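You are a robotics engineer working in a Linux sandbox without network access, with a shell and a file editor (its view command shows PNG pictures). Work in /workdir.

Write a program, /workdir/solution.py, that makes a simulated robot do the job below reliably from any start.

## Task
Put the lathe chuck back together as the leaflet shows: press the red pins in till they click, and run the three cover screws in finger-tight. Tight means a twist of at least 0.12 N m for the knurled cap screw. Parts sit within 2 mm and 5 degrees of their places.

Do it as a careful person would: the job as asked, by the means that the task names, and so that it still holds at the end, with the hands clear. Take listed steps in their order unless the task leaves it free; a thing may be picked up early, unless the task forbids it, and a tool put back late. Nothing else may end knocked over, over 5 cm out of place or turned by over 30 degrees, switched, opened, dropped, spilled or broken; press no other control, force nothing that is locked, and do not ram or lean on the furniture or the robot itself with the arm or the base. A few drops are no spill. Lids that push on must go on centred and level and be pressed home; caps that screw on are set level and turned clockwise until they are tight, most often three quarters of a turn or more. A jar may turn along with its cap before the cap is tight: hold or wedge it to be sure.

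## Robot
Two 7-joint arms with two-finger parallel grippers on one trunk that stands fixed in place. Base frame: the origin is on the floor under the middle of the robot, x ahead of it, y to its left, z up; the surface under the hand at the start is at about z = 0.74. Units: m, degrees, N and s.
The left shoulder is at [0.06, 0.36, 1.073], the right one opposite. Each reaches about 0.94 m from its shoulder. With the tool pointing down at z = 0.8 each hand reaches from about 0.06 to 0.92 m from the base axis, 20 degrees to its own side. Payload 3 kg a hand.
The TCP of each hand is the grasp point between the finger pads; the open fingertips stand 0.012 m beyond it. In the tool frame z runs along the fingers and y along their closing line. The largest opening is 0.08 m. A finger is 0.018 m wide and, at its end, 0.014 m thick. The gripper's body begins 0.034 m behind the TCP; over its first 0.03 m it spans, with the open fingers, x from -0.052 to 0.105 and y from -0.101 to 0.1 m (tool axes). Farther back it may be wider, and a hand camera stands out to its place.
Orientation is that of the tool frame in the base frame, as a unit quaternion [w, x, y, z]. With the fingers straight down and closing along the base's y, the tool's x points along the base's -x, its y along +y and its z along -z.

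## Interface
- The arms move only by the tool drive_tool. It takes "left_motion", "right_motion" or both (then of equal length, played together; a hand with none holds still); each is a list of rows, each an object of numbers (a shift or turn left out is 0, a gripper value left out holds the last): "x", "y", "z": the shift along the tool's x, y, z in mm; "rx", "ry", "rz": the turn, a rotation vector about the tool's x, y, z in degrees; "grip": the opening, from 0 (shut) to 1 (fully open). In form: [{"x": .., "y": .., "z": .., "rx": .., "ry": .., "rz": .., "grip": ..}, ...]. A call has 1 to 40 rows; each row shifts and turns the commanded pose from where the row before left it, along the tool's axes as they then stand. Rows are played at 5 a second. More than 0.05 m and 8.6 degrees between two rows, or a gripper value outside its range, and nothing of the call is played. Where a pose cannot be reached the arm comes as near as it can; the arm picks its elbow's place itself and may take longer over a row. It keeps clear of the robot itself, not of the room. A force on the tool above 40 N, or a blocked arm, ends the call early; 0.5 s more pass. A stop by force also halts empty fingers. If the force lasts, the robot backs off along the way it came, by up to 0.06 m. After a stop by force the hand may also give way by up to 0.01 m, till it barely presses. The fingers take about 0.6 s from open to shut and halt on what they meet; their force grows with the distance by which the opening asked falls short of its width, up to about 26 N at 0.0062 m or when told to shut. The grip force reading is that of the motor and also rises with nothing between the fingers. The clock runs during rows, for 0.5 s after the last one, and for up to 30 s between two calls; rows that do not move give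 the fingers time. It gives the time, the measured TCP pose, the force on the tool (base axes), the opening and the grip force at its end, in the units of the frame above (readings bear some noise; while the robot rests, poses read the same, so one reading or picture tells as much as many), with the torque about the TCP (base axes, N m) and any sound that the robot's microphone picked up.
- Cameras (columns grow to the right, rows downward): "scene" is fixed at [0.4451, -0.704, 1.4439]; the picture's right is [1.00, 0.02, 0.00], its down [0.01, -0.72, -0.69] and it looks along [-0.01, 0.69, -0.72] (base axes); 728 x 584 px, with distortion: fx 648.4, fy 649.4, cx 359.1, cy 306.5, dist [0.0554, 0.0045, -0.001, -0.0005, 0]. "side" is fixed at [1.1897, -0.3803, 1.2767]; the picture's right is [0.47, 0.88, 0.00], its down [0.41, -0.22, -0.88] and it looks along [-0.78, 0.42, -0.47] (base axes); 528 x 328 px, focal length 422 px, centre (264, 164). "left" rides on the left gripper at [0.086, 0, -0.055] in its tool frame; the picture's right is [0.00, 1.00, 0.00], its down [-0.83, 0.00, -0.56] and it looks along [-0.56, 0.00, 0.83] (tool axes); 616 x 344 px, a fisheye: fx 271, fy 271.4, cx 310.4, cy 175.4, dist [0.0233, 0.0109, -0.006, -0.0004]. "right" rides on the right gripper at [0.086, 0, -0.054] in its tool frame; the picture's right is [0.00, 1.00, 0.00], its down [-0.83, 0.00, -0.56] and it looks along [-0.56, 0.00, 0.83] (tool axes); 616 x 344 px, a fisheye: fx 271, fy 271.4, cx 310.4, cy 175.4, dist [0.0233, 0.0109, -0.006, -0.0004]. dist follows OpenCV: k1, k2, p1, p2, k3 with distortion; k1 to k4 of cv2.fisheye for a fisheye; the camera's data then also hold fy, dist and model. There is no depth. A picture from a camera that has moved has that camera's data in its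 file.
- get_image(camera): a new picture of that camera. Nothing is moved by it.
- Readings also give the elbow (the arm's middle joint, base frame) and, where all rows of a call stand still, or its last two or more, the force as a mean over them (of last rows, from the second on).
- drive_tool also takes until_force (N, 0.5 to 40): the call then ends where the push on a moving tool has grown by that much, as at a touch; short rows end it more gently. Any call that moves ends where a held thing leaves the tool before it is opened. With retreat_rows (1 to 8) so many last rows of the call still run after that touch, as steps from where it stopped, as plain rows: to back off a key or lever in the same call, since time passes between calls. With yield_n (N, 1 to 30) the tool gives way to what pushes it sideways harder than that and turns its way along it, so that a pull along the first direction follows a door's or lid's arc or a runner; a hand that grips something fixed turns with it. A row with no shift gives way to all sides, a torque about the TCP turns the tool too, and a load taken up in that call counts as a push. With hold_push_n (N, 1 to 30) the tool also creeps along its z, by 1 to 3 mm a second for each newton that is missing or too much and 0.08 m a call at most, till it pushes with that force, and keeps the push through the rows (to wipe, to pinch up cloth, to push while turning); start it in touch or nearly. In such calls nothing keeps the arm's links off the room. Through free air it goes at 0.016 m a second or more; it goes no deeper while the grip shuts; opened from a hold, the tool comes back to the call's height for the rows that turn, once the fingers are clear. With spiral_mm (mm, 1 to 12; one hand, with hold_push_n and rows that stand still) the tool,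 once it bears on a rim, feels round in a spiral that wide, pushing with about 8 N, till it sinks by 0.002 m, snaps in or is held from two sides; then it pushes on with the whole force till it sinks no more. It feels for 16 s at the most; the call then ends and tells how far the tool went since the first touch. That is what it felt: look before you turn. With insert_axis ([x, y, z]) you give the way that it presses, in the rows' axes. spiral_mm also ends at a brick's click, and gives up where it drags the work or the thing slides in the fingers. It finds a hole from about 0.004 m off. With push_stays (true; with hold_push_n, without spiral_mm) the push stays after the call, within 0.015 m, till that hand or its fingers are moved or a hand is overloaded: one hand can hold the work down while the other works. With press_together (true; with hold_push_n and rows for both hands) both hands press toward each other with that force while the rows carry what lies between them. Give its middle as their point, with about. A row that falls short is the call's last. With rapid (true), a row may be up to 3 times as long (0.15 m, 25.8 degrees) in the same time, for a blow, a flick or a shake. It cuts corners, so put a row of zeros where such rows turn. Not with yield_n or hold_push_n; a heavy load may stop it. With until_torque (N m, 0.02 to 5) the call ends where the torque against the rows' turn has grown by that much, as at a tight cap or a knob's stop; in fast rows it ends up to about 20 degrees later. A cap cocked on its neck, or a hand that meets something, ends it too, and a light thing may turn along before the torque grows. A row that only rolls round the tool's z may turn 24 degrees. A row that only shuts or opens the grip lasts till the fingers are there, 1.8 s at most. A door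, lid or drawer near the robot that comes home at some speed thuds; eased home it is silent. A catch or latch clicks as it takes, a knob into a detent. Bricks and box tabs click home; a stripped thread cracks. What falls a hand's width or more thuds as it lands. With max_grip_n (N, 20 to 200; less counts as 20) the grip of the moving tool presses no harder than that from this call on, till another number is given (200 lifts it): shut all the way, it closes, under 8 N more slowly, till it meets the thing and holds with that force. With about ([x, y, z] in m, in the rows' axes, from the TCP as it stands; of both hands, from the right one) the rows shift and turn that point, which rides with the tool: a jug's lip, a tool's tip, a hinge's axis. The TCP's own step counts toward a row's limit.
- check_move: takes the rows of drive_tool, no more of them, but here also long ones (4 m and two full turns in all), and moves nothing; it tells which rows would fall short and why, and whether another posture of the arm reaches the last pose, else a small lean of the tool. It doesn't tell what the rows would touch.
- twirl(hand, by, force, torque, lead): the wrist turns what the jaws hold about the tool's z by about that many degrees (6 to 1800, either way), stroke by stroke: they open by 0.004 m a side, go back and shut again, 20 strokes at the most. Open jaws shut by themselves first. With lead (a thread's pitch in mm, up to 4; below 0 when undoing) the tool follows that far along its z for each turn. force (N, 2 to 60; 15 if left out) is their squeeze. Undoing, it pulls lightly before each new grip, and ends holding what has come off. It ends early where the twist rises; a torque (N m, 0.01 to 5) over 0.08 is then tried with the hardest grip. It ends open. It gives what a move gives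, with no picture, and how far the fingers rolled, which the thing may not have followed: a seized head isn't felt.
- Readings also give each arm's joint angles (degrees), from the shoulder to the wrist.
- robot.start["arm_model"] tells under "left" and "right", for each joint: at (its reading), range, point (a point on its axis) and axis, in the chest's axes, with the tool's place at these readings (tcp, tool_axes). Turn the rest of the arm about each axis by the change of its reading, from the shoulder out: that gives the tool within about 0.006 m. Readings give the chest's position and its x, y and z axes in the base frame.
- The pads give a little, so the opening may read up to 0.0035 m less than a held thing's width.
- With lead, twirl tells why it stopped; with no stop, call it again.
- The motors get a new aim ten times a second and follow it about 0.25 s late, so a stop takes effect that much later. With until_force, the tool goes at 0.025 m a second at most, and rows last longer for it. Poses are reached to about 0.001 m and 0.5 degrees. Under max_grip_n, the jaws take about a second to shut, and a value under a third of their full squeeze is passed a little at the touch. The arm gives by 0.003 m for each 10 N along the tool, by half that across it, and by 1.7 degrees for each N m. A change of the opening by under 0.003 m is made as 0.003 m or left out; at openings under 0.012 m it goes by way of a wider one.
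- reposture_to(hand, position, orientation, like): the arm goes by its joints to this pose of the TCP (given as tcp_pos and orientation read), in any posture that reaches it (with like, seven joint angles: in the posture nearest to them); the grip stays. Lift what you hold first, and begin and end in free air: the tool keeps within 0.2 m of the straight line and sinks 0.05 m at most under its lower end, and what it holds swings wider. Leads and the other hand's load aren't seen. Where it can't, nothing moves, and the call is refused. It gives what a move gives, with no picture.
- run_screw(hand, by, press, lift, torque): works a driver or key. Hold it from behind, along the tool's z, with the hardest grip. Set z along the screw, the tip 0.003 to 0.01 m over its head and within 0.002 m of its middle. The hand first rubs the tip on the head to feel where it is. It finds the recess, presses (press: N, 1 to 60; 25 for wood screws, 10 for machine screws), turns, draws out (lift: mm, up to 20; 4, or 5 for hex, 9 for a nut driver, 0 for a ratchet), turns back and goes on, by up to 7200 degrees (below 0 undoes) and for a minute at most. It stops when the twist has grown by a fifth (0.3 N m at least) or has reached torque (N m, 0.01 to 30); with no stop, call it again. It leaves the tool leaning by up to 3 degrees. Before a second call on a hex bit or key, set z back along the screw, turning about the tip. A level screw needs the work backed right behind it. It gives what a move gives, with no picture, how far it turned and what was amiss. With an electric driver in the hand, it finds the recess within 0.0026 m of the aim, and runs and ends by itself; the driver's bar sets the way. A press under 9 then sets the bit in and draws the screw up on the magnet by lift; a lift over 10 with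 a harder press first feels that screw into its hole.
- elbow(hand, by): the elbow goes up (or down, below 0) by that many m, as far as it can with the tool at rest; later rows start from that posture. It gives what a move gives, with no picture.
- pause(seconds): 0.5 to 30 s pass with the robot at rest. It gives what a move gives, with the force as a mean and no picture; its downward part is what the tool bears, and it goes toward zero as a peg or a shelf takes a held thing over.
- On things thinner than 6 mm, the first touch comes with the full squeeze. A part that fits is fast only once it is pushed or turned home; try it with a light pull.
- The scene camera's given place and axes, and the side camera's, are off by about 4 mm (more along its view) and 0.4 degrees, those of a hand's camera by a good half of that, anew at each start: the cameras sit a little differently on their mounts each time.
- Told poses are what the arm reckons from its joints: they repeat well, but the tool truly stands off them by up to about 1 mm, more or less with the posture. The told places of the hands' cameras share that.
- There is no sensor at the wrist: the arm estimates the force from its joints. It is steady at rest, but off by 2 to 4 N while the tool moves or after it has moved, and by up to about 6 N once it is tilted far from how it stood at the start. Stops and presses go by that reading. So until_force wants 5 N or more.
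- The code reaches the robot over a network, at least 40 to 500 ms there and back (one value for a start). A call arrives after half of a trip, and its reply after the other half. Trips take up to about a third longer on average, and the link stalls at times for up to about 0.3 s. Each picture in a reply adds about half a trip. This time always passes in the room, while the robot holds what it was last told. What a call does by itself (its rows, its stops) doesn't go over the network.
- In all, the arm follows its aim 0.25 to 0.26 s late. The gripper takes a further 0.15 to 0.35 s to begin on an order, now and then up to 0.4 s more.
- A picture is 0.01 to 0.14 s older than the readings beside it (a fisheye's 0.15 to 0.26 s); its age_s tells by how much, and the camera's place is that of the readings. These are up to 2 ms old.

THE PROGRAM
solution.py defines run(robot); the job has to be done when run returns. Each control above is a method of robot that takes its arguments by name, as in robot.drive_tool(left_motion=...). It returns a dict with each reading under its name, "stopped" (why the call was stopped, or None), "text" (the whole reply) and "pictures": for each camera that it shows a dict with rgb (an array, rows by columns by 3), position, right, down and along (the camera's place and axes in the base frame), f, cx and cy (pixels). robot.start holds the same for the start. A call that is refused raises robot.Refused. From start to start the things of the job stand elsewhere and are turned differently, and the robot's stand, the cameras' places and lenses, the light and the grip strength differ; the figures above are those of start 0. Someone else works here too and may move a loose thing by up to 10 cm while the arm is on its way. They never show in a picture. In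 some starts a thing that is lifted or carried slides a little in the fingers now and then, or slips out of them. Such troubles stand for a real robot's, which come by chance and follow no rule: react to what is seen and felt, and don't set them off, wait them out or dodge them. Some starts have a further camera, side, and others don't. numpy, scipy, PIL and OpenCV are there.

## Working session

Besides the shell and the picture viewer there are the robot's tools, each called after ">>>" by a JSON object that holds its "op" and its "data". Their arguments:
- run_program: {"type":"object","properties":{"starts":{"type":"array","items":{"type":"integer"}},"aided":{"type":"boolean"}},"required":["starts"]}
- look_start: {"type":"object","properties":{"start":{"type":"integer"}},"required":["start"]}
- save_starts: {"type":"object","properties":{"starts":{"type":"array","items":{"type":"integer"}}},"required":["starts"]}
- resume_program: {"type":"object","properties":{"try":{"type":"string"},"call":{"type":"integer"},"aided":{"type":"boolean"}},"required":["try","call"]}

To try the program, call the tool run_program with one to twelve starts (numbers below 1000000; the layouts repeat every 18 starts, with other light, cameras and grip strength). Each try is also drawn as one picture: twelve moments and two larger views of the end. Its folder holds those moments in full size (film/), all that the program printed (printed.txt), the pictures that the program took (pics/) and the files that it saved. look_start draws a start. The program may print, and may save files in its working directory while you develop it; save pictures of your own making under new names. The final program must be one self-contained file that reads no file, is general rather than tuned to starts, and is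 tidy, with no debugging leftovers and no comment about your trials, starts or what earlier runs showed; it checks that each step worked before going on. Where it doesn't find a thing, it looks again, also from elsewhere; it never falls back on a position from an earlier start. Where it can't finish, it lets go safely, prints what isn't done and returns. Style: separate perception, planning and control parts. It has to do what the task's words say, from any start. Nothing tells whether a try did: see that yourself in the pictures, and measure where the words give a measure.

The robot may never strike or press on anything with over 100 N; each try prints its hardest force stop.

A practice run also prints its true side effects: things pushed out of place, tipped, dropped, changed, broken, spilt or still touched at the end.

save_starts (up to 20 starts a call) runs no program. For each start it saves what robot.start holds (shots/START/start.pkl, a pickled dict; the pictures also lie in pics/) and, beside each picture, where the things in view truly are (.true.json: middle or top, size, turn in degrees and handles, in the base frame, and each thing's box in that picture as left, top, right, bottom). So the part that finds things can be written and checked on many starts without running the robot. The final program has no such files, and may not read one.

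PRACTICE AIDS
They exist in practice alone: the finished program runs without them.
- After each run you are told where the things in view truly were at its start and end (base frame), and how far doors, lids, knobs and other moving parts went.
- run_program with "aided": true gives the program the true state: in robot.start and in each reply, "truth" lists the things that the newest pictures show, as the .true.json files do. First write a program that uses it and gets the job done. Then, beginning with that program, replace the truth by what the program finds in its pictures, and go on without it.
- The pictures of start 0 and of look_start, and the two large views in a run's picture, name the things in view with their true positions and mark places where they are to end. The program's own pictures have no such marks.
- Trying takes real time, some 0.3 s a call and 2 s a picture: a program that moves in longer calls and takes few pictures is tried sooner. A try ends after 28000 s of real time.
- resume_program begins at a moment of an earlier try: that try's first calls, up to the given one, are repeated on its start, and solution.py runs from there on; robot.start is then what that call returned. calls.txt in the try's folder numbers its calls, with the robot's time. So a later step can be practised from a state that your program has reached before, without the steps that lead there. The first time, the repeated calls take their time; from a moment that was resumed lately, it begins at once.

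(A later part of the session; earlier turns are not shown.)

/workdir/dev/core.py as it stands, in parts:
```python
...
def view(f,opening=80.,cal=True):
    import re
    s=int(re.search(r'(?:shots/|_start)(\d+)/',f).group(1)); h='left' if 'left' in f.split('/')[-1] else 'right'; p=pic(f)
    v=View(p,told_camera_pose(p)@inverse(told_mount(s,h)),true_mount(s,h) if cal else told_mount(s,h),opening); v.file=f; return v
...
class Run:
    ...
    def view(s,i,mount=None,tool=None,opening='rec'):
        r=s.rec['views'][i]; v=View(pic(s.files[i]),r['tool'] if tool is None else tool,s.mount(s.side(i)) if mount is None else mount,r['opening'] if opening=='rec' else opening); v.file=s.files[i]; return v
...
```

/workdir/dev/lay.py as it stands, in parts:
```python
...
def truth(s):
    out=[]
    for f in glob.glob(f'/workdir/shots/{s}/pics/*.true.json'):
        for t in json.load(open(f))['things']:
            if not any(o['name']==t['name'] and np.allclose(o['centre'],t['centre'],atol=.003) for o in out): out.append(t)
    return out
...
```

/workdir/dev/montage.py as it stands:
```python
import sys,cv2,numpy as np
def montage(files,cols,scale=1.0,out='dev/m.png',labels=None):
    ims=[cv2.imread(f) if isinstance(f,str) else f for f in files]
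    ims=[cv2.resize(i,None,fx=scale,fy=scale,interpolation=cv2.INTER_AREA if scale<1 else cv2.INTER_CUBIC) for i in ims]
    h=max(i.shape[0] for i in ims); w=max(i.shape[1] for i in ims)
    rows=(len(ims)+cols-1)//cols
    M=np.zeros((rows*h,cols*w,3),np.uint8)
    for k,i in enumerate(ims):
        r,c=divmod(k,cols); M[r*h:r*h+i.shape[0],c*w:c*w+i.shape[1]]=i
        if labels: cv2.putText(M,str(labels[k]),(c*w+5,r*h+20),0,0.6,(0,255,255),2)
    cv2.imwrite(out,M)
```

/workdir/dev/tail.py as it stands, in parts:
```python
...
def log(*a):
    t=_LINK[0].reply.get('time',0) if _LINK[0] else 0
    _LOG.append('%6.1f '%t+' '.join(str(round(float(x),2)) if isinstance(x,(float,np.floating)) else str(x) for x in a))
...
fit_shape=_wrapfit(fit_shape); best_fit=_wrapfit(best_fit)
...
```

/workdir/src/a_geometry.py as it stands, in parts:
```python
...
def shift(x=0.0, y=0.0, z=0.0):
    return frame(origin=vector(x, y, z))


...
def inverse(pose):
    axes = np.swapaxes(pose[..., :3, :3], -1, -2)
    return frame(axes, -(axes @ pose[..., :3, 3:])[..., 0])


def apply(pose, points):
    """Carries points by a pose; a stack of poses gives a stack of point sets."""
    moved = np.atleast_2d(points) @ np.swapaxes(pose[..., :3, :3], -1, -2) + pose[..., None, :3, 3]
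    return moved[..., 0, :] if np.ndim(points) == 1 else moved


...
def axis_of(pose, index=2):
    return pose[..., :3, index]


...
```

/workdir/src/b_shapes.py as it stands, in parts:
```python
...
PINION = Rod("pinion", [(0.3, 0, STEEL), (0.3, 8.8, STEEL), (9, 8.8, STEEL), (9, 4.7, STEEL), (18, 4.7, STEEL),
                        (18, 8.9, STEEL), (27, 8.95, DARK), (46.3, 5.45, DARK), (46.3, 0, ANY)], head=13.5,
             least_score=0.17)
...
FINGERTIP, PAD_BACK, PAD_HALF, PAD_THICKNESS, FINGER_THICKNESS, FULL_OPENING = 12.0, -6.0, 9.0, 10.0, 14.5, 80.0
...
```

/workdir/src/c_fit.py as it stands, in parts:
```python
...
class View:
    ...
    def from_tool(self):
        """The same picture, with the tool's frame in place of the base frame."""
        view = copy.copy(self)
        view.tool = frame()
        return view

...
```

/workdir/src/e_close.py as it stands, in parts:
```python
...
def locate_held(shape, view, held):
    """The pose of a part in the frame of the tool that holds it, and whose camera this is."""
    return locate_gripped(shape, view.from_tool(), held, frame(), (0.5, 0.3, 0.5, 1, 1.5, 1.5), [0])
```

```bash
cd /workdir && cat src/h_control.py dev/tail.py dev/core.py dev/build.py dev/ed.py
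```

```text
# ======================================================================================================
# Control: one arm's moves, grip and camera
# ======================================================================================================

class Link:
    """The robot, and its latest readings."""

    def __init__(self, robot):
        self.robot, self.reply = robot, robot.start

    def heard(self, sound):
        return any(line.startswith("heard") and sound in line for line in self.reply["text"].splitlines())

    def call(self, tool, **arguments):
        try:
            self.reply = getattr(self.robot, tool)(**arguments)
        except self.robot.Refused as refusal:
            raise NoWay("the robot refused a move: %s" % refusal) from refusal
        return self.reply


class Arm:
    def __init__(self, link, planner, side, kinematics):
        self.link, self.planner, self.side, self.kinematics = link, planner, side, kinematics
        self.sign, self.other, self.parked = 1 if side == "left" else -1, None, False
        self.mount, self.mount_score = CAMERA_MOUNT, 0.0
        self.chuck = None  # the chuck's pose by this arm's own reckoning
        self.load = None  # (shape, pose in the tool's frame) of what it holds
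        self.way_out = []  # poses through which it can leave the tight place it is in

    def reading(self, name):
        return np.array(self.link.reply["%s_%s" % (self.side, name)], float)

    @property
    def tool(self):
        w, x, y, z = self.reading("orientation")
        return frame(Rotation.from_quat([x, y, z, w]).as_matrix(), 1000 * self.reading("tcp_pos"))

    @property
    def joints(self):
        return self.reading("joint angles")

    @property
    def opening(self):
        return 1000 * float(self.reading("width"))

    def look(self):
        picture = self.link.robot.get_image(camera=self.side)["pictures"][self.side]
        return View(picture, self.tool, self.mount, self.opening)

    def call(self, tool, **arguments):
        """Runs one of the robot's moves, and tells why it was stopped, if it was."""
        self.parked = False
        stopped = self.link.call(tool, **arguments)["stopped"]
        if self.load and self.opening < 2.5:
            shape, self.load = self.load[0], None
            raise Setback("the %s slipped out of the fingers" % shape.name)
        return stopped

    def drive(self, rows, **options):
        return self.call("drive_tool", **{self.side + "_motion": rows}, **options)

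    def grip(self, opening):
        if abs(opening - self.opening) > 1.5:
            self.drive([{"grip": float(np.clip(opening / FULL_OPENING, 0, 1))}])

    def close_on(self, width):
        """Shuts the fingers, and tells whether they hold something of this width, or of any if it is None."""
        self.grip(0)
        return self.opening > 2.5 if width is None else -3.2 < self.opening - width < 1

    def release(self, opening):
        self.load = None
        self.grip(opening)

    def rows_through(self, poses):
        steps = [difference(a, b) for a, b in zip([self.tool] + list(poses), poses)]
        return [dict(zip(("x", "y", "z", "rx", "ry", "rz"), map(float, step))) for step in steps]

    def rows_to(self, goal, step):
        change = difference(self.tool, goal)
        count = int(np.clip(np.ceil(max(np.linalg.norm(change[:3]) / step, np.linalg.norm(change[3:]) / 8)), 1, 39))
        return self.rows_through(self.tool @ motion(change * np.linspace(0, 1, count + 1)[1:, None])) + [{}]

    def move(self, goal, step=25.0):
        """A straight move through free air."""
        stopped = self.drive(self.rows_to(goal, step))
        if stopped:
            raise Setback("a move of the %s hand was stopped: %s" % (self.side, stopped))

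    def settle(self, goal, within=0.8):
        """Moves to a goal nearby and works off what error is left."""
        for gain in (1, 0.7, 0.7):
            error = difference(self.tool, goal)
            if np.linalg.norm(error[:3]) < within and np.linalg.norm(error[3:]) < 0.7 * within:
                break
            self.move(self.tool @ motion(gain * error), 15)

    def feel(self, goal, force, step=3.0):
        """Moves towards the goal until it meets this force; tells how far short of the goal it ended."""
        way, short = unit(place(goal) - place(self.tool)), np.inf
        for _ in range(4):
            stopped = self.drive(self.rows_to(goal, step), until_force=force)
            before, short = short, float((place(goal) - place(self.tool)) @ way)
            if not stopped or short < 1 or before - short < 0.8:
                break
        return short

    def search(self, way, force, width):
        """Presses along a direction of the base frame and feels round in a spiral for the hole."""
        self.drive([{}] * 4, hold_push_n=force, spiral_mm=width, insert_axis=list(map(float, way @ self.tool[:3, :3])))

    def withdraw(self):
        while self.way_out:
            self.move(self.way_out.pop(0), 15)

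    def reposture(self, pose, joints):
        x, y, z, w = map(float, Rotation.from_matrix(pose[:3, :3]).as_quat())
        stopped = self.call("reposture_to", hand=self.side, position=list(map(float, place(pose) / 1000)),
                            orientation=[w, x, y, z], like=list(map(float, joints)))
        if stopped:
            raise Setback("a move of the %s hand was stopped: %s" % (self.side, stopped))

    def travel(self, goal):
        """Goes to a pose by a planned route, and by another one if the robot refuses that."""
        refused = []
        while len(refused) < 8:
            stops, leg = self.planner.route(self, goal, refused), np.zeros((2, 7))
            try:
                for pose, joints in stops:
                    if joints is not None:
                        leg = np.array([self.joints, joints])
                        self.reposture(pose, joints)
                    elif np.abs(difference(self.tool, pose)).max() > 3:
                        self.move(pose)
                return
            except NoWay:
                refused.append(leg)
        raise NoWay("the robot refuses every way for the %s hand" % self.side)

    def park(self):
        if not self.parked:
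            self.travel(downward(vector(400, 470 * self.sign, 1050), 180))
            self.parked = True

    def take_turn(self):
        """Has the other hand make room; if this one hems it in, this one leaves first."""
        try:
            self.other.park()
        except NoWay:
            self.park()
            self.other.park()

    def close_views(self, target, distances, ignore=()):
        """Two pictures of a place from different sides."""
        self.take_turn()
        self.grip(FULL_OPENING)
        views = []
        for _ in range(2):
            self.travel(self.planner.viewpoint(self, target, views, distances, ignore))
            views.append(self.look())
        return views




# ---- development hooks (not in the final program) ----
import pickle as _pk, time as _time, traceback as _tb
_REC={'views':[],'fits':[]}; _LOG=[]; _DEPTH=[0]; _LINK=[None]
np.set_printoptions(precision=2,suppress=True,linewidth=200)
def log(*a):
    t=_LINK[0].reply.get('time',0) if _LINK[0] else 0
    _LOG.append('%6.1f '%t+' '.join(str(round(float(x),2)) if isinstance(x,(float,np.floating)) else str(x) for x in a))
def _flush():
    open('log.txt','w').write('\n'.join(_LOG)+'\n'); _pk.dump(_REC,open('rec.pkl','wb'))
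_N=[0]
_call=Link.call
def _lcall(self,tool,**kw):
    _LINK[0]=self; _N[0]+=1
    try: r=_call(self,tool,**kw)
    except Setback as e: log('#%d'%_N[0],'REFUSED',tool,kw if tool!='drive_tool' else '',e); raise
    side=kw.get('hand') or ('left' if 'left_motion' in kw else 'right'); rows=kw.get(side+'_motion',[])
    opt={k:v for k,v in kw.items() if k not in ('left_motion','right_motion','hand','position','orientation','like','insert_axis')}
    import re
    extra=[re.sub(r'stopped in row (\d+) \(\w+ hand\): the (force on the tool changed|torque).*',r'STOP\1',l)[:200] for l in r['text'].split('\n') if l and not l.startswith(('left_','right_','time','chest','left joints','right joints','stops so far'))]
    log(' #%d'%_N[0],side[0],'J' if tool!='drive_tool' else 'g' if 'grip' in rows[0] else 'm%d'%len(rows),np.round(1000*np.array(r[side+'_tcp_pos']),1),'F',np.round(r[side+'_force'],1),'w',1000*r[side+'_width'],np.round(r[side+'_joint angles']).astype(int) if tool!='drive_tool' else 'j7 %d'%r[side+'_joint angles'][6],' '.join('%s=%s'%(k[-6:],v) for k,v in opt.items()),' | '.join(extra))
    return r
Link.call=_lcall
_TRUTH=[None]
def _look(self):
    r=self.link.robot.get_image(camera=self.side); _TRUTH[0]=r.get('truth')
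    v=View(r['pictures'][self.side],self.tool,self.mount,self.opening); _REC['views'][-1]['load']=self.load and (self.load[0].name,self.load[1]); return v
Arm.look=_look
_View=View.__init__
def _vinit(self,picture,tool,mount,opening):
    _View(self,picture,tool,mount,opening); _N[0]+=1; self.id=len(_REC['views'])
    _REC['views'].append(dict(call=_N[0],tool=tool,opening=opening,told=np.array([picture[k] for k in ('right','down','along','position')]),truth=_TRUTH[0]))
View.__init__=_vinit
def _wrapfit(fn):
    def f(shape,views,guess,spread,*a,**k):
        _DEPTH[0]+=1
        try: r=fn(shape,views,guess,spread,*a,**k)
        finally: _DEPTH[0]-=1
        if _DEPTH[0]==0:
            g=np.array(guess); one=g if g.ndim==2 else None
            _REC['fits'].append(dict(fn=fn.__name__,shape=shape.name,views=[(v.id,v.tool,v.mount,v.opening) for v in views],guess=g,spread=spread,a=a,k=k,pose=r.pose,score=r.score))
            log('FIT%d'%(len(_REC['fits'])-1),shape.name,'pics',[_REC['views'][v.id]['call'] for v in views],'at',place(r.pose),'axis',axis_of(r.pose),'score',r.score,'moved' if one is not None else '',difference(one,r.pose) if one is not None else '')
        return r
    return f
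fit_shape=_wrapfit(fit_shape); best_fit=_wrapfit(best_fit)
_sb=Setback.__init__
def _sbinit(self,*a): _sb(self,*a); log('SETBACK',*a)
Setback.__init__=_sbinit
_run=run
def run(robot):
    t=_time.process_time()
    try: _run(robot)
    except Exception: log(_tb.format_exc()); print(_tb.format_exc()[-900:])
    finally:
        _flush(); print('cpu %.0f'%(_time.process_time()-t),'calls',_N[0],'pics',len(_REC['views']))
"""Loads src/*.py into one namespace for offline tests."""
import glob,json,sys,time
sys.path.insert(0,'/workdir/dev')
for _f in sorted(glob.glob('/workdir/src/*.py')): exec(compile(open(_f).read(),_f,'exec'))
from montage import montage
from lay import truth
np.set_printoptions(precision=2,suppress=True,linewidth=200)
def told_camera_pose(picture):
    u, _, v = np.linalg.svd(np.array([picture["right"], picture["down"], picture["along"]], float).T)
    return frame(u @ v, 1000 * np.array(picture["position"]))
def pic(f):
    d=json.load(open(f[:-4]+'.json')); d['rgb']=cv2.imread(f)[...,::-1].copy(); return d
import pickle,functools
@functools.cache
def start_of(s): return pickle.load(open(f'/workdir/shots/{s}/start.pkl','rb'))
@functools.cache
def told_mount(s,h):
    st=start_of(s); q=st[h+'_orientation']; T=frame(Rotation.from_quat([*q[1:],q[0]]).as_matrix(),1000*np.array(st[h+'_tcp_pos']))
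    return inverse(T)@told_camera_pose(st['pictures'][h])
@functools.cache
def true_mount(s,h): return calibrate_mount([view(f'/workdir/shots/{s}/pics/000_{h}.png',cal=False)]).pose
def view(f,opening=80.,cal=True):
    import re
    s=int(re.search(r'(?:shots/|_start)(\d+)/',f).group(1)); h='left' if 'left' in f.split('/')[-1] else 'right'; p=pic(f)
    v=View(p,told_camera_pose(p)@inverse(told_mount(s,h)),true_mount(s,h) if cal else told_mount(s,h),opening); v.file=f; return v
COL={0:(255,255,255),1:(0,255,255),2:(255,0,255),3:(255,255,0),4:(0,0,255),5:(0,255,0),6:(0,128,255)}
def overlay(v,items,size=360,margin=12,gamma=.75,box=None):
    """items: (shape,pose) list; crops around the first"""
    pts=[];cols=[]
    for k,(sh,po) in enumerate(items):
        e=sh.outline(apply(inverse(po),place(v.pose))); P=apply(po,e.point); ok=v.sees(P); px=v.project(P)[ok]
        if k==0 and box is None:
            if not len(px): px=np.array([v.centre])
            c=(px.min(0)+px.max(0))/2; h=(px.max(0)-px.min(0)).max()/2+margin; box=(c,h)
        pts+=list(px); cols+=[(200,200,200) if a==b else COL[max(a,b) if min(a,b)==0 else a] for a,b in zip(e.inside[ok],e.outside[ok])]
    c,h=box; s=size/(2*h); M=np.array([[s,0,size/2-s*c[0]],[0,s,size/2-s*c[1]]])
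    im=cv2.imread(v.file) if hasattr(v,'file') else v.rgb[...,::-1]
    im=cv2.warpAffine((255*(im/255.)**gamma).astype(np.uint8),M,(size,size),flags=cv2.INTER_CUBIC)
    for p,k in zip(pts,cols): cv2.circle(im,tuple(int(x) for x in np.round((M@np.r_[p,1])*16)),20,k,-1,cv2.LINE_AA,4)
    return im
def rim_report(shape,items,reach=3):
    """items: (view,pose). Per (z,r) circle: least-squares dz, dr."""
    G={}
    for v,po in items:
        m=match_edges(shape,po,v,reach)
        if not m: continue
        rad=unit(m.point*[1,1,0]); e=lambda d:((v.project(apply(po,m.point+d))-m.pixel)*m.normal).sum(1)
        e0=e(0); J=np.stack([e(.1*Z)-e0,e(.1*rad)-e0],1)*10
        for p,j,r,w in zip(m.point,J,e0,m.weight):
            k=(round(p[2],2),round(np.hypot(*p[:2]),2))
            if any(abs(k[0]-z)<.01 and abs(k[1]-q)<.01 for z,q in zip(shape.z,shape.r)): G.setdefault(k,[]).append((*j,r,w))
    for k,a in sorted(G.items()):
        a=np.array(a); x=np.zeros(2)
        for _ in range(8):
            w=a[:,3]/(1+((a[:,:2]@x+a[:,2])/.7)**2); x=-np.linalg.solve((a[:,:2].T*w)@a[:,:2]+.05*np.eye(2),(a[:,:2].T*w)@a[:,2])
        print('  ',shape.name,(float(k[0]),float(k[1])),'->',np.array(k)+x,'n',len(a),'w',round(a[:,3].mean(),2))
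class Run:
    def __init__(s,d):
        s.d=glob.glob(f'/workdir/runs/{d}*')[0] if not d.startswith('/') else d; s.rec=pickle.load(open(s.d+'/rec.pkl','rb'))
        s.files=[f for f in sorted(glob.glob(s.d+'/pics/*.png'),key=lambda f:int(f.split('/')[-1].split('_')[0])) if not f.split('/')[-1].startswith('000')]
        s.m={}; s.start=int(s.d.split('start')[-1].split('_')[0])
    def side(s,i): return 'left' if 'left' in s.files[i].split('/')[-1] else 'right'
    def view(s,i,mount=None,tool=None,opening='rec'):
        r=s.rec['views'][i]; v=View(pic(s.files[i]),r['tool'] if tool is None else tool,s.mount(s.side(i)) if mount is None else mount,r['opening'] if opening=='rec' else opening); v.file=s.files[i]; return v
    def mount(s,side):
        if side not in s.m: s.m[side]=calibrate_mount([s.view(i,CAMERA_MOUNT) for i in [i for i in range(len(s.rec['views'])) if s.side(i)==side][:2]]).pose
        return s.m[side]
    def fit(s,k):
        f=s.rec['fits'][k]; return SHAPES[f['shape']],[s.view(i,m,t,o) for i,t,m,o in f['views']],f
SHAPES={sh.name:sh for sh in (PIN,SCREW,PINION,GEAR,RING,COVER,CHUCK,BLOCK,LEAFLET)}
import sys,glob
mode=sys.argv[1] if len(sys.argv)>1 else 'debug'
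src=''.join(open(f).read() for f in sorted(glob.glob('/workdir/src/*.py'))).rstrip()+'\n'
if mode not in ('debug','final'): src+='\n\n'+open(f'/workdir/dev/{mode}.py').read()
if mode!='final': src+=open('/workdir/dev/tail.py').read()
compile(src,'solution.py','exec'); open('/workdir/solution.py','w').write(src); print(mode,src.count('\n'),'lines')
def sub(p,*pairs):
    p='/workdir/'+p; s=open(p).read()
    for a,b in pairs:
        assert s.count(a)==1,(p,a,s.count(a)); s=s.replace(a,b)
    open(p,'w').write(s)
def between(p,a,b,new):
    p='/workdir/'+p; s=open(p).read(); i=s.index(a); j=s.index(b,i) if b else len(s); open(p,'w').write(s[:i]+new+s[j:])
```

```bash
cd /workdir && for s in 2 3 5 6 8 10 12 13 14 15 16 17; do echo "== $s"; grep -n -E "NOTE (released|pinion)|SETBACK|FIT[0-9]+ pinion.*moved \[" runs/021_start$s/log.txt | awk '/NOTE pinion|SETBACK/ {print} ' | head -12 | cut -c1-130; done
```

```text
== 2
136: 175.9 NOTE pinion -0.52
199: 235.7 NOTE pinion 0.45
265: 295.6 NOTE pinion -0.23
299: 366.2 SETBACK the robot refused a move: it found no way there; nothing moved
302: 368.7 SETBACK the robot refused a move: it found no way there; nothing moved
305: 370.4 SETBACK the robot refused a move: it found no way there; nothing moved
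309: 376.0 SETBACK the red pin slipped out of the fingers
351: 462.7 SETBACK the robot refused a move: it found no way there; nothing moved
354: 465.2 SETBACK the robot refused a move: it found no way there; nothing moved
357: 467.2 SETBACK the robot refused a move: it found no way there; nothing moved
606: 683.1 SETBACK the robot refused a move: it found no way there; nothing moved
882: 969.1 SETBACK it is not where it was seen
== 3
61:  95.0 SETBACK it has been moved
160: 211.7 NOTE pinion -0.02
179: 244.0 SETBACK the pinion slipped out of the fingers
265: 360.4 NOTE pinion 0.21
332: 416.7 NOTE pinion -2.08
924: 866.2 SETBACK the fingers closed to 15.2 mm, which is not its width
== 5
137: 183.1 NOTE pinion -0.42
199: 238.6 NOTE pinion 0.44
261: 307.3 SETBACK it stuck 3.2 mm short of its place
299: 389.4 SETBACK it is not where it was seen
310: 413.4 SETBACK the right hand finds no place to look from
329: 466.6 SETBACK the right hand finds no place to look from
2502: 507.9 SETBACK no hand can get at the pinion
4680: 585.4 SETBACK it has been moved
6855: 635.2 SETBACK no hand can get at the pinion
9029: 697.8 SETBACK no hand can get at the pinion
11203: 760.8 SETBACK no hand can get at the pinion
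== 6
50:  98.8 SETBACK it stuck 4.0 mm short of its place
99: 197.1 SETBACK the thrust ring slipped out of the fingers
118: 244.2 SETBACK it has been moved
216: 384.4 NOTE pinion -0.58
281: 448.8 NOTE pinion 0.34
347: 527.9 NOTE pinion -2.25
472: 646.9 SETBACK a move of the left hand was stopped: stopped in row 2 (left hand): the held thing left the tool; the commanded 
539: 787.3 SETBACK the robot refused a move: it found no way there; nothing moved
541: 787.3 SETBACK the robot refused a move: it found no way there; nothing moved
544: 790.8 SETBACK the robot refused a move: it found no way there; nothing moved
662: 889.9 SETBACK the robot refused a move: it found no way there; nothing moved
664: 889.9 SETBACK the robot refused a move: it found no way there; nothing moved
== 8
147: 174.1 NOTE pinion -0.31
211: 227.4 NOTE pinion -0.41
277: 290.1 NOTE pinion -0.26
== 10
139: 191.5 NOTE pinion 0.11
201: 244.9 NOTE pinion -0.38
261: 299.1 NOTE pinion -0.01
505: 506.5 SETBACK a move of the left hand was stopped: stopped in row 2 (left hand): the held thing left the tool; the commanded 
516: 524.7 SETBACK it does not stand in its hole
2843: 741.3 SETBACK it is not where it was seen
3197:1235.0 SETBACK the robot refused a move: it found no way there; nothing moved
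3200:1237.3 SETBACK the robot refused a move: it found no way there; nothing moved
3203:1239.0 SETBACK the robot refused a move: it found no way there; nothing moved
== 12
136: 171.7 NOTE pinion 0.24
198: 244.8 SETBACK it stuck 2.4 mm short of its place
212: 272.0 SETBACK it is not where it was seen
229: 309.3 SETBACK it is not where it was seen
253: 368.5 SETBACK it is not where it was seen
2428: 422.3 SETBACK no hand can get at the pinion
4603: 486.5 SETBACK no hand can get at the pinion
6821: 590.5 SETBACK it stuck 5.0 mm short of its place
6893: 683.5 NOTE pinion -2.41
6911: 720.2 SETBACK the fingers closed to 0.0 mm, which is not its width
9087: 768.2 SETBACK no hand can get at the pinion
11261: 829.5 SETBACK no hand can get at the pinion
== 13
134: 201.5 NOTE pinion -0.38
196: 262.3 NOTE pinion 0.14
258: 319.4 NOTE pinion -0.28
832: 970.2 SETBACK the screw slipped out of the fingers
== 14
143: 194.3 NOTE pinion 0.07
199: 249.6 NOTE pinion 0.34
261: 317.9 SETBACK it stuck 5.6 mm short of its place
276: 346.0 SETBACK it is not where it was seen
347: 429.9 NOTE pinion 0.27
517: 612.3 SETBACK the robot refused a move: it found no way there; nothing moved
519: 612.3 SETBACK the robot refused a move: it found no way there; nothing moved
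522: 614.8 SETBACK the robot refused a move: it found no way there; nothing moved
524: 614.8 SETBACK the robot refused a move: it found no way there; nothing moved
527: 616.5 SETBACK the robot refused a move: it found no way there; nothing moved
1022:1053.9 SETBACK the robot refused a move: it found no way there; nothing moved
1155:1195.6 SETBACK the screw slipped out of the fingers
== 15
139: 203.1 NOTE pinion 0.04
200: 262.1 NOTE pinion 0.06
268: 345.9 NOTE pinion -1.92
283: 374.2 SETBACK the robot refused a move: it found no way there; nothing moved
904: 998.4 SETBACK the fingers met something on the way down
1062:1236.8 SETBACK the fingers met something on the way down
1148:1330.4 SETBACK the screw slipped out of the fingers
== 16
136: 180.4 NOTE pinion -0.78
191: 245.8 SETBACK it stuck 3.6 mm short of its place
284: 393.1 NOTE pinion -2.04
340: 447.0 NOTE pinion -0.0
352: 468.2 SETBACK it has been moved
2534: 544.7 SETBACK the fingers closed to 0.0 mm, which is not its width
4742: 679.9 SETBACK the robot refused a move: it found no way there; nothing moved
4744: 679.9 SETBACK the robot refused a move: it found no way there; nothing moved
4747: 682.8 SETBACK the robot refused a move: it found no way there; nothing moved
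4866: 776.9 SETBACK the fingers closed to 0.0 mm, which is not its width
4888: 824.5 SETBACK it has been moved
7078: 913.6 SETBACK the red pin slipped out of the fingers
== 17
136: 180.7 NOTE pinion -0.39
199: 234.0 NOTE pinion 0.37
256: 300.2 SETBACK it stuck 4.3 mm short of its place
267: 324.8 SETBACK the robot refused a move: it found no way there; nothing moved
270: 327.8 SETBACK the robot refused a move: it found no way there; nothing moved
273: 329.2 SETBACK the robot refused a move: it found no way there; nothing moved
276: 330.9 SETBACK the robot refused a move: it found no way there; nothing moved
279: 332.5 SETBACK the robot refused a move: it found no way there; nothing moved
282: 334.2 SETBACK the robot refused a move: it found no way there; nothing moved
285: 335.8 SETBACK the robot refused a move: it found no way there; nothing moved
287: 335.8 SETBACK there is no clear way for the right hand
304: 369.0 SETBACK it is not where it was seen
```

```bash
cd /workdir && grep -n "NOTE pinion" runs/021_start3/log.txt; n=$(grep -n "NOTE pinion" runs/021_start3/log.txt | sed -n 3p | cut -d: -f1); sed -n "$((n-42)),$((n+3))p" runs/021_start3/log.txt | cut -c1-210
```

```text
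160: 211.7 NOTE pinion -0.02
265: 360.4 NOTE pinion 0.21
332: 416.7 NOTE pinion -2.08
 391.3 FIT135 pinion pics [195] at [6.81 0.07 7.22] axis [-0.96 -0.01  0.28] score 0.15 moved [ 0.23 -0.02 -0.12 -0.22 -2.54 -0.01]
 391.3 FIT136 pinion pics [195] at [7.18 0.08 7.82] axis [-0.95 -0.01  0.31] score 0.21 moved [-1.21 -0.02  0.13 -0.52  2.62 -0.  ]
 391.3 FIT137 pinion pics [195] at [6.49 0.07 5.06] axis [-0.88 -0.    0.47] score 0.17 moved [ 0.84 -0.02  0.02  0.04 -0.14  0.01]
 391.3 FIT138 pinion pics [195] at [6.49 0.05 4.46] axis [-0.82 -0.    0.58] score 0.17 moved [ 0.6   0.   -0.01  0.01 -0.34 -0.  ]
 391.3 FIT139 pinion pics [195] at [ 6.07  0.11 10.84] axis [-1.   -0.   -0.03] score 0.2 moved [ 0.22 -0.05  0.12  0.07  1.74  0.04]
 391.3 FIT140 pinion pics [195] at [ 6.71  0.08 11.3 ] axis [-0.99 -0.    0.13] score 0.18 moved [-1.03 -0.02 -0.07  0.09 -0.46  0.02]
 391.3 FIT141 pinion pics [195] at [6.72 0.04 9.05] axis [-0.96  0.    0.27] score 0.21 moved [ 0.42  0.01 -0.08  0.48 -1.86  0.02]
 391.3 FIT142 pinion pics [195] at [ 7.06 -0.14  9.11] axis [-0.93 -0.    0.36] score 0.2 moved [-0.5   0.19 -0.01  0.15 -0.44 -0.1 ]
 391.3 FIT143 pinion pics [195] at [ 7.36 -0.03  8.25] axis [-0.85  0.01  0.52] score 0.37 moved [-0.61  0.09 -0.19  0.53 -3.75 -0.02]
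 391.3 FIT144 pinion pics [195] at [ 7.67 -0.    8.17] axis [-0.82 -0.    0.57] score 0.33 moved [-1.47  0.06  0.   -0.04 -0.14 -0.03]
 391.3 FIT145 pinion pics [195] at [ 6.17  0.01 13.68] axis [-1.   -0.   -0.02] score 0.21 moved [-0.61  0.04  0.01  0.09  1.17 -0.01]
 391.3 FIT146 pinion pics [195] at [ 6.63  0.02 12.27] axis [-0.99 -0.    0.15] score 0.19 moved [-0.    0.04 -0.11  0.12 -1.97 -0.02]
 391.3 FIT147 pinion pics [195] at [ 6.99  0.12 12.4 ] axis [-0.97 -0.01  0.23] score 0.22 moved [-0.95 -0.06 -0.02 -0.38  0.68  0.02]
 391.3 FIT148 pinion pics [195] at [ 7.18  0.14 11.2 ] axis [-0.93 -0.01  0.38] score 0.25 moved [-0.63 -0.09 -0.09 -0.48 -1.19  0.01]
 391.3 FIT149 pinion pics [195] at [ 6.56 -0.03  8.79] axis [-0.85  0.01  0.52] score 0.38 moved [ 1.05  0.08 -0.17  0.52 -3.64 -0.02]
 391.3 FIT150 pinion pics [195] at [6.77 0.01 8.85] axis [-0.82 -0.    0.58] score 0.3 moved [ 0.13  0.04 -0.02  0.03 -0.37 -0.02]
 391.3 FIT151 pinion pics [195] at [ 6.27  0.01 15.32] axis [-1.    0.01  0.01] score 0.14 moved [-0.25  0.04 -0.08  0.64 -0.7   0.02]
 391.3 FIT152 pinion pics [195] at [ 6.53  0.05 14.17] axis [-0.99 -0.01  0.13] score 0.16 moved [ 0.11  0.01 -0.03 -0.07 -0.47 -0.01]
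 391.3 FIT153 pinion pics [195] at [ 6.7   0.05 13.87] axis [-0.98 -0.01  0.2 ] score 0.23 moved [-0.37  0.01  0.13 -0.54  2.18 -0.03]
 391.3 FIT154 pinion pics [195] at [ 6.73  0.08 12.35] axis [-0.94 -0.    0.34] score 0.23 moved [ 0.32 -0.03  0.03 -0.05  0.76  0.02]
 391.3 FIT155 pinion pics [195] at [ 6.14  0.12 10.44] axis [-0.89 -0.01  0.45] score 0.33 moved [ 1.56 -0.07  0.03 -0.14  0.85  0.03]
 391.3 FIT156 pinion pics [195] at [ 6.57  0.1  10.86] axis [-0.85 -0.    0.53] score 0.11 moved [ 0.23 -0.05  0.15 -0.03  2.9   0.04]
 391.3 FIT157 pinion pics [195] at [ 6.3   0.   17.68] axis [-1.   -0.01  0.03] score 0.22 moved [-0.62  0.05 -0.11 -0.14 -1.63 -0.04]
 391.3 FIT158 pinion pics [195] at [ 6.5   0.03 16.45] axis [-0.99 -0.    0.11] score 0.24 moved [-0.16  0.02  0.03  0.03  0.78 -0.01]
 391.3 FIT159 pinion pics [195] at [ 6.32  0.05 14.68] axis [-0.98 -0.01  0.19] score 0.24 moved [ 0.87 -0.    0.22 -0.23  2.95 -0.  ]
 391.3 FIT160 pinion pics [195] at [ 6.68 -0.03 14.08] axis [-0.93  0.01  0.36] score 0.19 moved [ 0.59  0.08 -0.02  0.75 -0.3   0.  ]
 391.3 FIT161 pinion pics [195] at [ 6.5   0.01 13.12] axis [-0.89 -0.    0.46] score 0.17 moved [ 0.79  0.04  0.04 -0.02  0.25 -0.02]
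 391.3 FIT162 pinion pics [195] at [ 6.99  0.07 13.13] axis [-0.81 -0.01  0.58] score 0.12 moved [-0.23 -0.02 -0.04 -0.12 -0.6   0.  ]
 393.4  #196 r m5 [408.9 -55.5 805.3] F [-1.3 -2.2 -0.8] w 16.8 j7 -14  
 394.4  #197 r m2 [410.7 -52.4 804.2] F [-0.4 -3.1 -1.4] w 16.8 j7 -14  
 397.8  #198 r m15 [423.8 -30.5 804. ] F [ 0.5 -2.  -0.9] w 17.2 j7 -14 _force=8 STOP14
 399.3  #199 r m5 [425.5 -27.1 806.5] F [-0.2 -2.8 -1.1] w 17.2 j7 -14 _force=8 STOP5
 400.4  #200 r m3 [425.6 -27.2 806.2] F [ 0.1 -2.1 -0.5] w 17.2 j7 -14 _force=8 STOP3
 406.5  #201 r m4 [430.6 -23.5 809.4] F [-0.7 -2.9 -1.3] w 17.2 j7 -14 push_n=10 ral_mm=4 the right tool went since the first touch: [0.005, 0.0037, 0.0031] | stopped in row 4 (right hand): it sank and bears ag
 407.8  #202 r m4 [429.8 -23.3 809.3] F [-1.3 -2.9 -0.1] w 17.2 j7 -14 _force=8 STOP4
 409.2  #203 r m4 [429.3 -23.4 809.2] F [-0.5 -3.2  0. ] w 17.2 j7 -14 _force=8 STOP4
 410.4  #204 r g [429.3 -23.4 809.2] F [-0.4 -3.1 -0.5] w 25.4 j7 -14  heard: thud
 410.4 FIT163 pinion pics [205] at [426.72 -24.28 793.82] axis [ 0.5   0.86 -0.  ] score 0.17 moved [-0.05 -0.31  0.   -0.13 -0.26 -0.  ]
 410.4 NOTE released True
 412.3  #206 r m6 [419.8 -36.7 799.8] F [ 1.1 -1.1  0.1] w 25.4 j7 -9  
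 413.5  #207 r g [419.8 -36.6 799.8] F [ 1.1 -1.   0.1] w 0.0 j7 -9  
 416.7  #208 r m13 [430.5 -18.3 799.2] F [-2.5 -6.1  2. ] w 0.0 j7 -8 _force=14 
 416.7 NOTE pinion -2.08
 417.9  #209 r m3 [421.2 -34.7 799.2] F [ 1.8 -0.9 -0.4] w 0.0 j7 -8  
 419.0  #210 r m3 [419.5 -36.9 824.7] F [ 0.7 -1.1 -0.2] w 0.0 j7 -11  
 420.6  #211 r g [419.5 -36.9 824.6] F [ 0.5 -1.  -0.3] w 80.0 j7 -11  
```

```bash
cd /workdir && cat > dev/k1.py <<'E'
from core import *
r=Run('021_start3')
for i,v in enumerate(r.rec['views']):
    if v.get('load') and v['load'][0]=='pinion':
        print(i,v['call'],[t for t in v['truth'] if 'pinion' in str(t)][:3]); break
print(type(v['truth']))
E
cd dev && python k1.py | cut -c1-1200; cat lay.py | head -40
```

```text
28 103 [{'name': 'pinion', 'centre': [0.572, 0.049, 0.794], 'size': [0.018, 0.018, 0.046], 'yaw': 90.0, 'tilt': 89, 'foot_top_z': [0.784, 0.803]}, {'name': 'pinion', 'centre': [0.45, -0.22, 0.761], 'size': [0.018, 0.018, 0.046], 'yaw': -90.0, 'tilt': 90, 'foot_top_z': [0.752, 0.77]}, {'name': 'pinion', 'centre': [0.45, -0.285, 0.761], 'size': [0.018, 0.018, 0.046], 'yaw': -90.0, 'tilt': 90, 'foot_top_z': [0.752, 0.77]}]
<class 'list'>
import json,glob,sys,numpy as np
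def truth(s):
    out=[]
    for f in glob.glob(f'/workdir/shots/{s}/pics/*.true.json'):
        for t in json.load(open(f))['things']:
            if not any(o['name']==t['name'] and np.allclose(o['centre'],t['centre'],atol=.003) for o in out): out.append(t)
    return out
if __name__=='__main__':
    for s in range(18):
        T=truth(s)
        print(s,' | '.join(f"{t['name'].split()[-1][:5]} {t['centre'][0]*1000:.0f},{t['centre'][1]*1000:.0f},{t['centre'][2]*1000:.0f} y{t['yaw']:.0f} t{t['tilt']}" for t in sorted(T,key=lambda t:t['name']) if t['name']!='pinion'))
```

```bash
cd /workdir && cat > dev/k1.py <<'E'
from core import *
import re
out=[]
for s in (2,3,5,6,8,10,12,13,14,15,16,17):
    r=Run('021_start%d'%s)
    L=open(r.d+'/log.txt').read().split('\n')
    for i,v in enumerate(r.rec['views']):
        if v.get('load') and v['load'][0]=='pinion' and v['truth']:
            held=v['load'][1]; pose=v['tool']@held; c=apply(pose,PINION.middle*Z)
            T=[t for t in v['truth'] if t['name']=='pinion']
            if not T: print(s,i,'no truth'); continue
            t=min(T,key=lambda t:np.linalg.norm(1000*np.array(t['centre'])-c))
            err=(1000*np.array(t['centre'])-c)@v['tool'][:3,:3]
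            w=r.view(i); 
            pads=shift(z=FINGERTIP/2)
            kept=fit_shape(PINION,[w.from_tool()],held,(0.5,0.3,0.5,1,1.5,1.5),(5,3,2,1.5,1.2),inverse(held)@pads)
            f=locate_held(PINION,w,held)
            print(s,i,v['call'],'ax',axis_of(held).round(2),'true err',err.round(1),'tilt',t['tilt'],t['foot_top_z'],'| kept %.2f %.1f'%(kept.score,kept.evidence),'| chosen %.2f %.1f'%(f.score,f.evidence),axis_of(f.pose).round(2),(apply(f.pose,PINION.middle*Z)-apply(held,PINION.middle*Z)).round(1))
            out.append((s,i))
pickle.dump(out,open('pin21.pkl','wb'))
E
cd dev && python k1.py | cut -c1-200
```

```text
2 21 80 ax [-1. -0. -0.] true err [0.1 0.4 0.1] tilt 89 [0.785, 0.804] | kept 0.29 14.8 | chosen 0.29 14.8 [-1.   -0.   -0.01] [-0.1 -0.  -0.2]
2 26 106 ax [1. 0. 0.] true err [ 0.1 -0.5 -0.1] tilt 90 [0.785, 0.803] | kept 0.36 22.3 | chosen 0.36 22.3 [ 1. -0.  0.] [-0.  -0.2  0.2]
2 31 135 ax [-1. -0.  0.] true err [-0.5 -0.  -0. ] tilt 90 [0.785, 0.803] | kept 0.26 12.5 | chosen 0.26 12.5 [-1. -0. -0.] [-0.1  0.  -0.1]
3 28 103 ax [ 1. -0. -0.] true err [ 1.2 -0.5 -0.4] tilt 89 [0.784, 0.803] | kept 0.33 20.7 | chosen 0.33 20.7 [ 1.   -0.01  0.01] [ 0.2 -0.3  0.4]
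3 43 168 ax [1. 0. 0.] true err [-0.4  0.5 -0.2] tilt 90 [0.782, 0.805] | kept 0.41 27.5 | chosen 0.41 27.5 [ 1.    0.01 -0.01] [-0.3  0.2 -0.4]
3 48 195 ax [-1. -0. -0.] true err [-0.6 -0.1  1.2] tilt 84 [0.779, 0.804] | kept 0.20 7.6 | chosen 0.38 18.0 [-0.85  0.01  0.52] [ 3.8  0.1 12. ]
5 21 81 ax [ 1.  0. -0.] true err [-0.  -0.6  0.6] tilt 90 [0.785, 0.803] | kept 0.35 21.6 | chosen 0.35 21.6 [ 1.   -0.01 -0.  ] [-0.1 -0.3 -0.1]
5 26 107 ax [1. 0. 0.] true err [ 0.4 -0.8 -0. ] tilt 90 [0.784, 0.803] | kept 0.41 26.9 | chosen 0.41 26.9 [1.   0.01 0.  ] [-0.3  0.1 -0.2]
5 31 135 ax [-1.  0. -0.] true err [-0.7 -0.1  0.4] tilt 90 [0.786, 0.804] | kept 0.34 17.2 | chosen 0.59 26.7 [-0.86 -0.    0.5 ] [ 3.1 -0.   7.1]
6 39 154 ax [1. 0. 0.] true err [-0.4 -0.2  0.8] tilt 85 [0.782, 0.806] | kept 0.31 19.7 | chosen 0.31 19.7 [ 1.   -0.01  0.04] [ 0.2 -0.4  1.1]
6 44 182 ax [ 1. -0.  0.] true err [ 0.9 -0.6 -0.2] tilt 89 [0.785, 0.805] | kept 0.38 24.7 | chosen 0.38 24.7 [ 1.   -0.02  0.01] [-0.2 -0.3  0. ]
6 49 212 ax [-1.    0.   -0.01] true err [0.  0.6 0.4] tilt 90 [0.785, 0.804] | kept 0.28 14.4 | chosen 0.44 20.4 [-0.86  0.01  0.5 ] [3.2 0.2 7.7]
8 21 83 ax [ 1. -0.  0.] true err [ 0.3  1.2 -0.3] tilt 88 [0.785, 0.805] | kept 0.38 26.2 | chosen 0.38 26.2 [1.   0.02 0.01] [-0.   0.5  0.1]
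8 26 113 ax [ 1.    0.01 -0.01] true err [-0.   0.2  0.6] tilt 90 [0.785, 0.803] | kept 0.43 28.8 | chosen 0.43 28.8 [ 1.    0.01 -0.01] [-0.1  0.   0. ]
8 31 142 ax [-1. -0.  0.] true err [-0.2  0.3  1.3] tilt 87 [0.783, 0.804] | kept 0.30 16.9 | chosen 0.30 16.9 [-1.   -0.    0.02] [0.  0.  0.3]
10 21 82 ax [ 1. -0.  0.] true err [ 0.  -0.6  0.8] tilt 89 [0.785, 0.804] | kept 0.38 25.0 | chosen 0.38 25.0 [ 1.   -0.02  0.  ] [-0.1 -0.5 -0.1]
10 26 110 ax [-1.    0.   -0.01] true err [ 0.1 -0.3  0.5] tilt 89 [0.785, 0.804] | kept 0.32 17.1 | chosen 0.32 17.1 [-1.   -0.01 -0.01] [-0.1 -0.2 -0.4]
10 31 135 ax [-1.    0.   -0.01] true err [-0.1 -0.1  0.8] tilt 90 [0.785, 0.803] | kept 0.28 13.9 | chosen 0.28 13.9 [-1.   -0.01 -0.01] [-0.1 -0.3 -0.3]
12 21 79 ax [ 1. -0.  0.] true err [ 1.  -0.   1.8] tilt 87 [0.781, 0.803] | kept 0.39 25.4 | chosen 0.39 25.4 [ 1.   -0.    0.04] [ 0.1 -0.1  1.2]
12 26 107 ax [-1.    0.   -0.01] true err [-0.2 -0.8  0. ] tilt 89 [0.783, 0.802] | kept 0.31 15.8 | chosen 0.51 24.7 [-0.87  0.    0.5 ] [ 3.1 -0.1  7.1]
12 58 207 ax [-1. -0. -0.] true err [0.4 0.4 0. ] tilt 89 [0.784, 0.803] | kept 0.31 16.5 | chosen 0.50 23.8 [-0.86 -0.    0.5 ] [ 3.2 -0.1  7.3]
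12 62 238 ax [-1.  0. -0.] true err [0.3 0.1 0.3] tilt 90 [0.782, 0.807] | kept 0.28 14.8 | chosen 0.48 22.9 [-0.87 -0.    0.5 ] [ 2.9 -0.1  7. ]
12 111 393 ax [ 1. -0.  0.] true err [-0.1 -0.6  0.1] tilt 90 [0.78, 0.806] | kept 0.34 20.9 | chosen 0.34 20.9 [ 1.   -0.01  0.  ] [-0.2 -0.2 -0.1]
13 21 82 ax [1. 0. 0.] true err [0.5 0.3 0.4] tilt 90 [0.785, 0.804] | kept 0.35 21.8 | chosen 0.35 21.8 [ 1.   -0.01 -0.  ] [-0.1 -0.2 -0.1]
13 26 110 ax [ 1. -0.  0.] true err [-0.4  0.1 -0. ] tilt 89 [0.785, 0.805] | kept 0.35 22.6 | chosen 0.35 22.6 [ 1.   -0.02  0.01] [-0.3 -0.4 -0.1]
13 31 137 ax [-1.    0.01  0.  ] true err [0.2 0.7 0.3] tilt 89 [0.785, 0.805] | kept 0.32 17.7 | chosen 0.32 17.7 [-1.    0.02 -0.  ] [-0.3  0.3 -0.5]
14 23 88 ax [ 1.   -0.01 -0.  ] true err [-0.3  0.   0.9] tilt 90 [0.785, 0.804] | kept 0.35 22.3 | chosen 0.35 22.3 [ 1.   -0.02 -0.  ] [-0.1 -0.2 -0. ]
14 28 115 ax [ 1.    0.   -0.01] true err [-0.3 -1.1  0.5] tilt 89 [0.784, 0.804] | kept 0.41 27.5 | chosen 0.41 27.5 [ 1.   -0.02  0.01] [-0.2 -0.5  0.1]
14 33 141 ax [-1.  0. -0.] true err [-0.4 -0.1  1.3] tilt 89 [0.784, 0.802] | kept 0.33 16.4 | chosen 0.52 23.8 [-0.86 -0.    0.5 ] [ 3.2 -0.1  7.6]
14 43 189 ax [-1.    0.01  0.  ] true err [0.3 0.3 1. ] tilt 90 [0.783, 0.805] | kept 0.34 17.9 | chosen 0.34 17.9 [-1.    0.    0.01] [-0.  -0.1  0.1]
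15 21 81 ax [-1. -0. -0.] true err [ 0.8 -0.1  0.4] tilt 90 [0.785, 0.804] | kept 0.28 14.8 | chosen 0.28 14.8 [-1. -0.  0.] [ 0.  -0.1  0.1]
15 26 109 ax [ 1.  0. -0.] true err [-0.5  0.2  0. ] tilt 90 [0.785, 0.805] | kept 0.37 23.5 | chosen 0.37 23.5 [ 1.   -0.01  0.01] [-0.2 -0.2  0.1]
15 31 136 ax [-1.  0. -0.] true err [-0.4 -0.1 -0.2] tilt 89 [0.785, 0.805] | kept 0.27 13.9 | chosen 0.48 23.4 [-0.87 -0.    0.48] [ 2.7 -0.1  6.5]
16 21 80 ax [ 1. -0.  0.] true err [-0.4  0.7  0.9] tilt 90 [0.785, 0.803] | kept 0.42 28.0 | chosen 0.42 28.0 [ 1.   -0.    0.01] [-0.  -0.1  0.3]
16 26 107 ax [-1. -0.  0.] true err [-0.3  0.7  0.4] tilt 90 [0.786, 0.804] | kept 0.33 18.0 | chosen 0.55 26.8 [-0.86 -0.01  0.51] [ 3.1 -0.3  7. ]
16 33 157 ax [-1. -0.  0.] true err [ 0.2  0.2 -0.2] tilt 90 [0.784, 0.806] | kept 0.32 17.6 | chosen 0.57 28.4 [-0.86 -0.01  0.51] [ 3.1 -0.3  7.1]
16 38 186 ax [-1. -0.  0.] true err [-1.  -0.2  0.6] tilt 89 [0.784, 0.803] | kept 0.31 16.6 | chosen 0.31 16.6 [-1.    0.01  0.01] [-0.2  0.1 -0. ]
17 21 85 ax [-1. -0.  0.] true err [-0.6  0.1 -0. ] tilt 90 [0.784, 0.804] | kept 0.28 14.2 | chosen 0.28 14.2 [-1.   -0.   -0.01] [-0.3  0.  -0.6]
17 26 112 ax [1. 0. 0.] true err [-0.2  0.7  0.1] tilt 90 [0.784, 0.803] | kept 0.40 24.8 | chosen 0.40 24.8 [1.   0.01 0.  ] [-0.2  0.1 -0.2]
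17 31 140 ax [-1. -0. -0.] true err [-0.   0.5  0.8] tilt 90 [0.785, 0.803] | kept 0.31 15.8 | chosen 0.47 21.3 [-0.86  0.    0.52] [3.2 0.2 7.6]
```

```bash
cd /workdir && cat > dev/k2.py <<'E'
from core import *
ims=[]
for s,lo in ((3,205),(12,400)):
    r=Run('021_start%d'%s)
    # first pictures of the chuck after the pinions
    n=0
    for i,v in enumerate(r.rec['views']):
        if v['call']>lo and v.get('load') and v['load'][0] in('red pin',) and n<3 and np.linalg.norm((v['tool'][:3,3]-1000*np.array([t for t in truth(s) if 'chuck' in t['name']][0]['centre']))[:2])<75:
            ims.append(cv2.imread(r.files[i])); n+=1; print(s,i,v['call'])
cv2.imwrite('/workdir/dev/m.png',np.vstack([np.hstack(ims[i:i+2]) for i in range(0,len(ims)//2*2,2)]))
E
cd dev && python k2.py
```

```text
Traceback (most recent call last):
  File "/workdir/dev/k2.py", line 8, in <module>
    if v['call']>lo and v.get('load') and v['load'][0] in('red pin',) and n<3 and np.linalg.norm((v['tool'][:3,3]-1000*np.array([t for t in truth(s) if 'chuck' in t['name']][0]['centre']))[:2])<75:
                                                                                                                                ~~~~~~~~~~~~~~~~~~~~~~~~~~~~~~~~~~~~~~~~~~~~~^^^
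IndexError: list index out of range
```

View /workdir/dev/m.png

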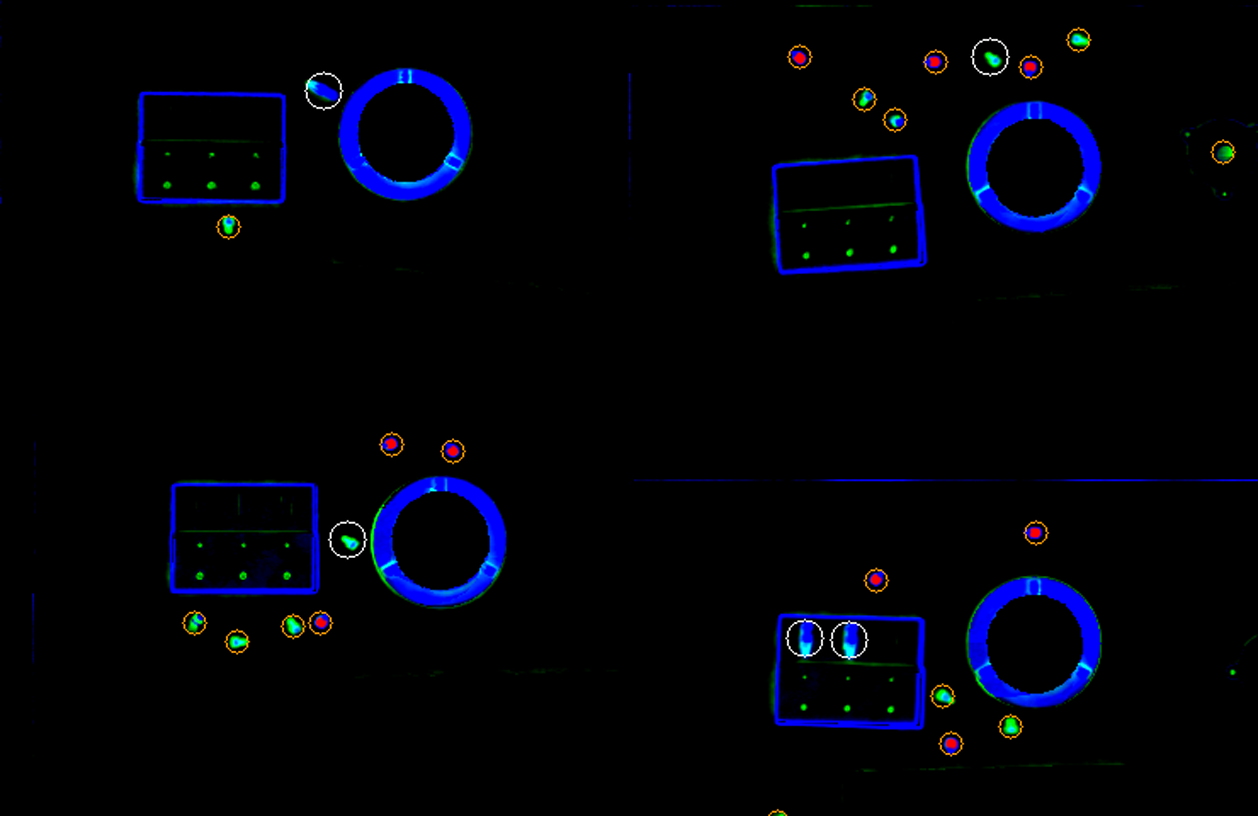

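```bash
cd /workdir && cat > dev/k2.py <<'E'
from core import *
ims=[]
for s,lo in ((3,205),(12,400)):
    r=Run('021_start%d'%s)
    n=0
    for i,v in enumerate(r.rec['views']):
        if v['call']>lo and v.get('load') and v['load'][0] in('red pin',) and n<3 and v['tool'][2,2]<-.95:
            ims.append(cv2.imread(r.files[i])); n+=1; print(s,i,v['call'])
cv2.imwrite('/workdir/dev/m.png',np.vstack([np.hstack(ims[i:i+2]) for i in range(0,len(ims)//2*2,2)]))
E
cd dev && python k2.py
```

```text
3 57 260
3 64 310
3 76 383
12 120 449
12 126 496
12 136 569
```

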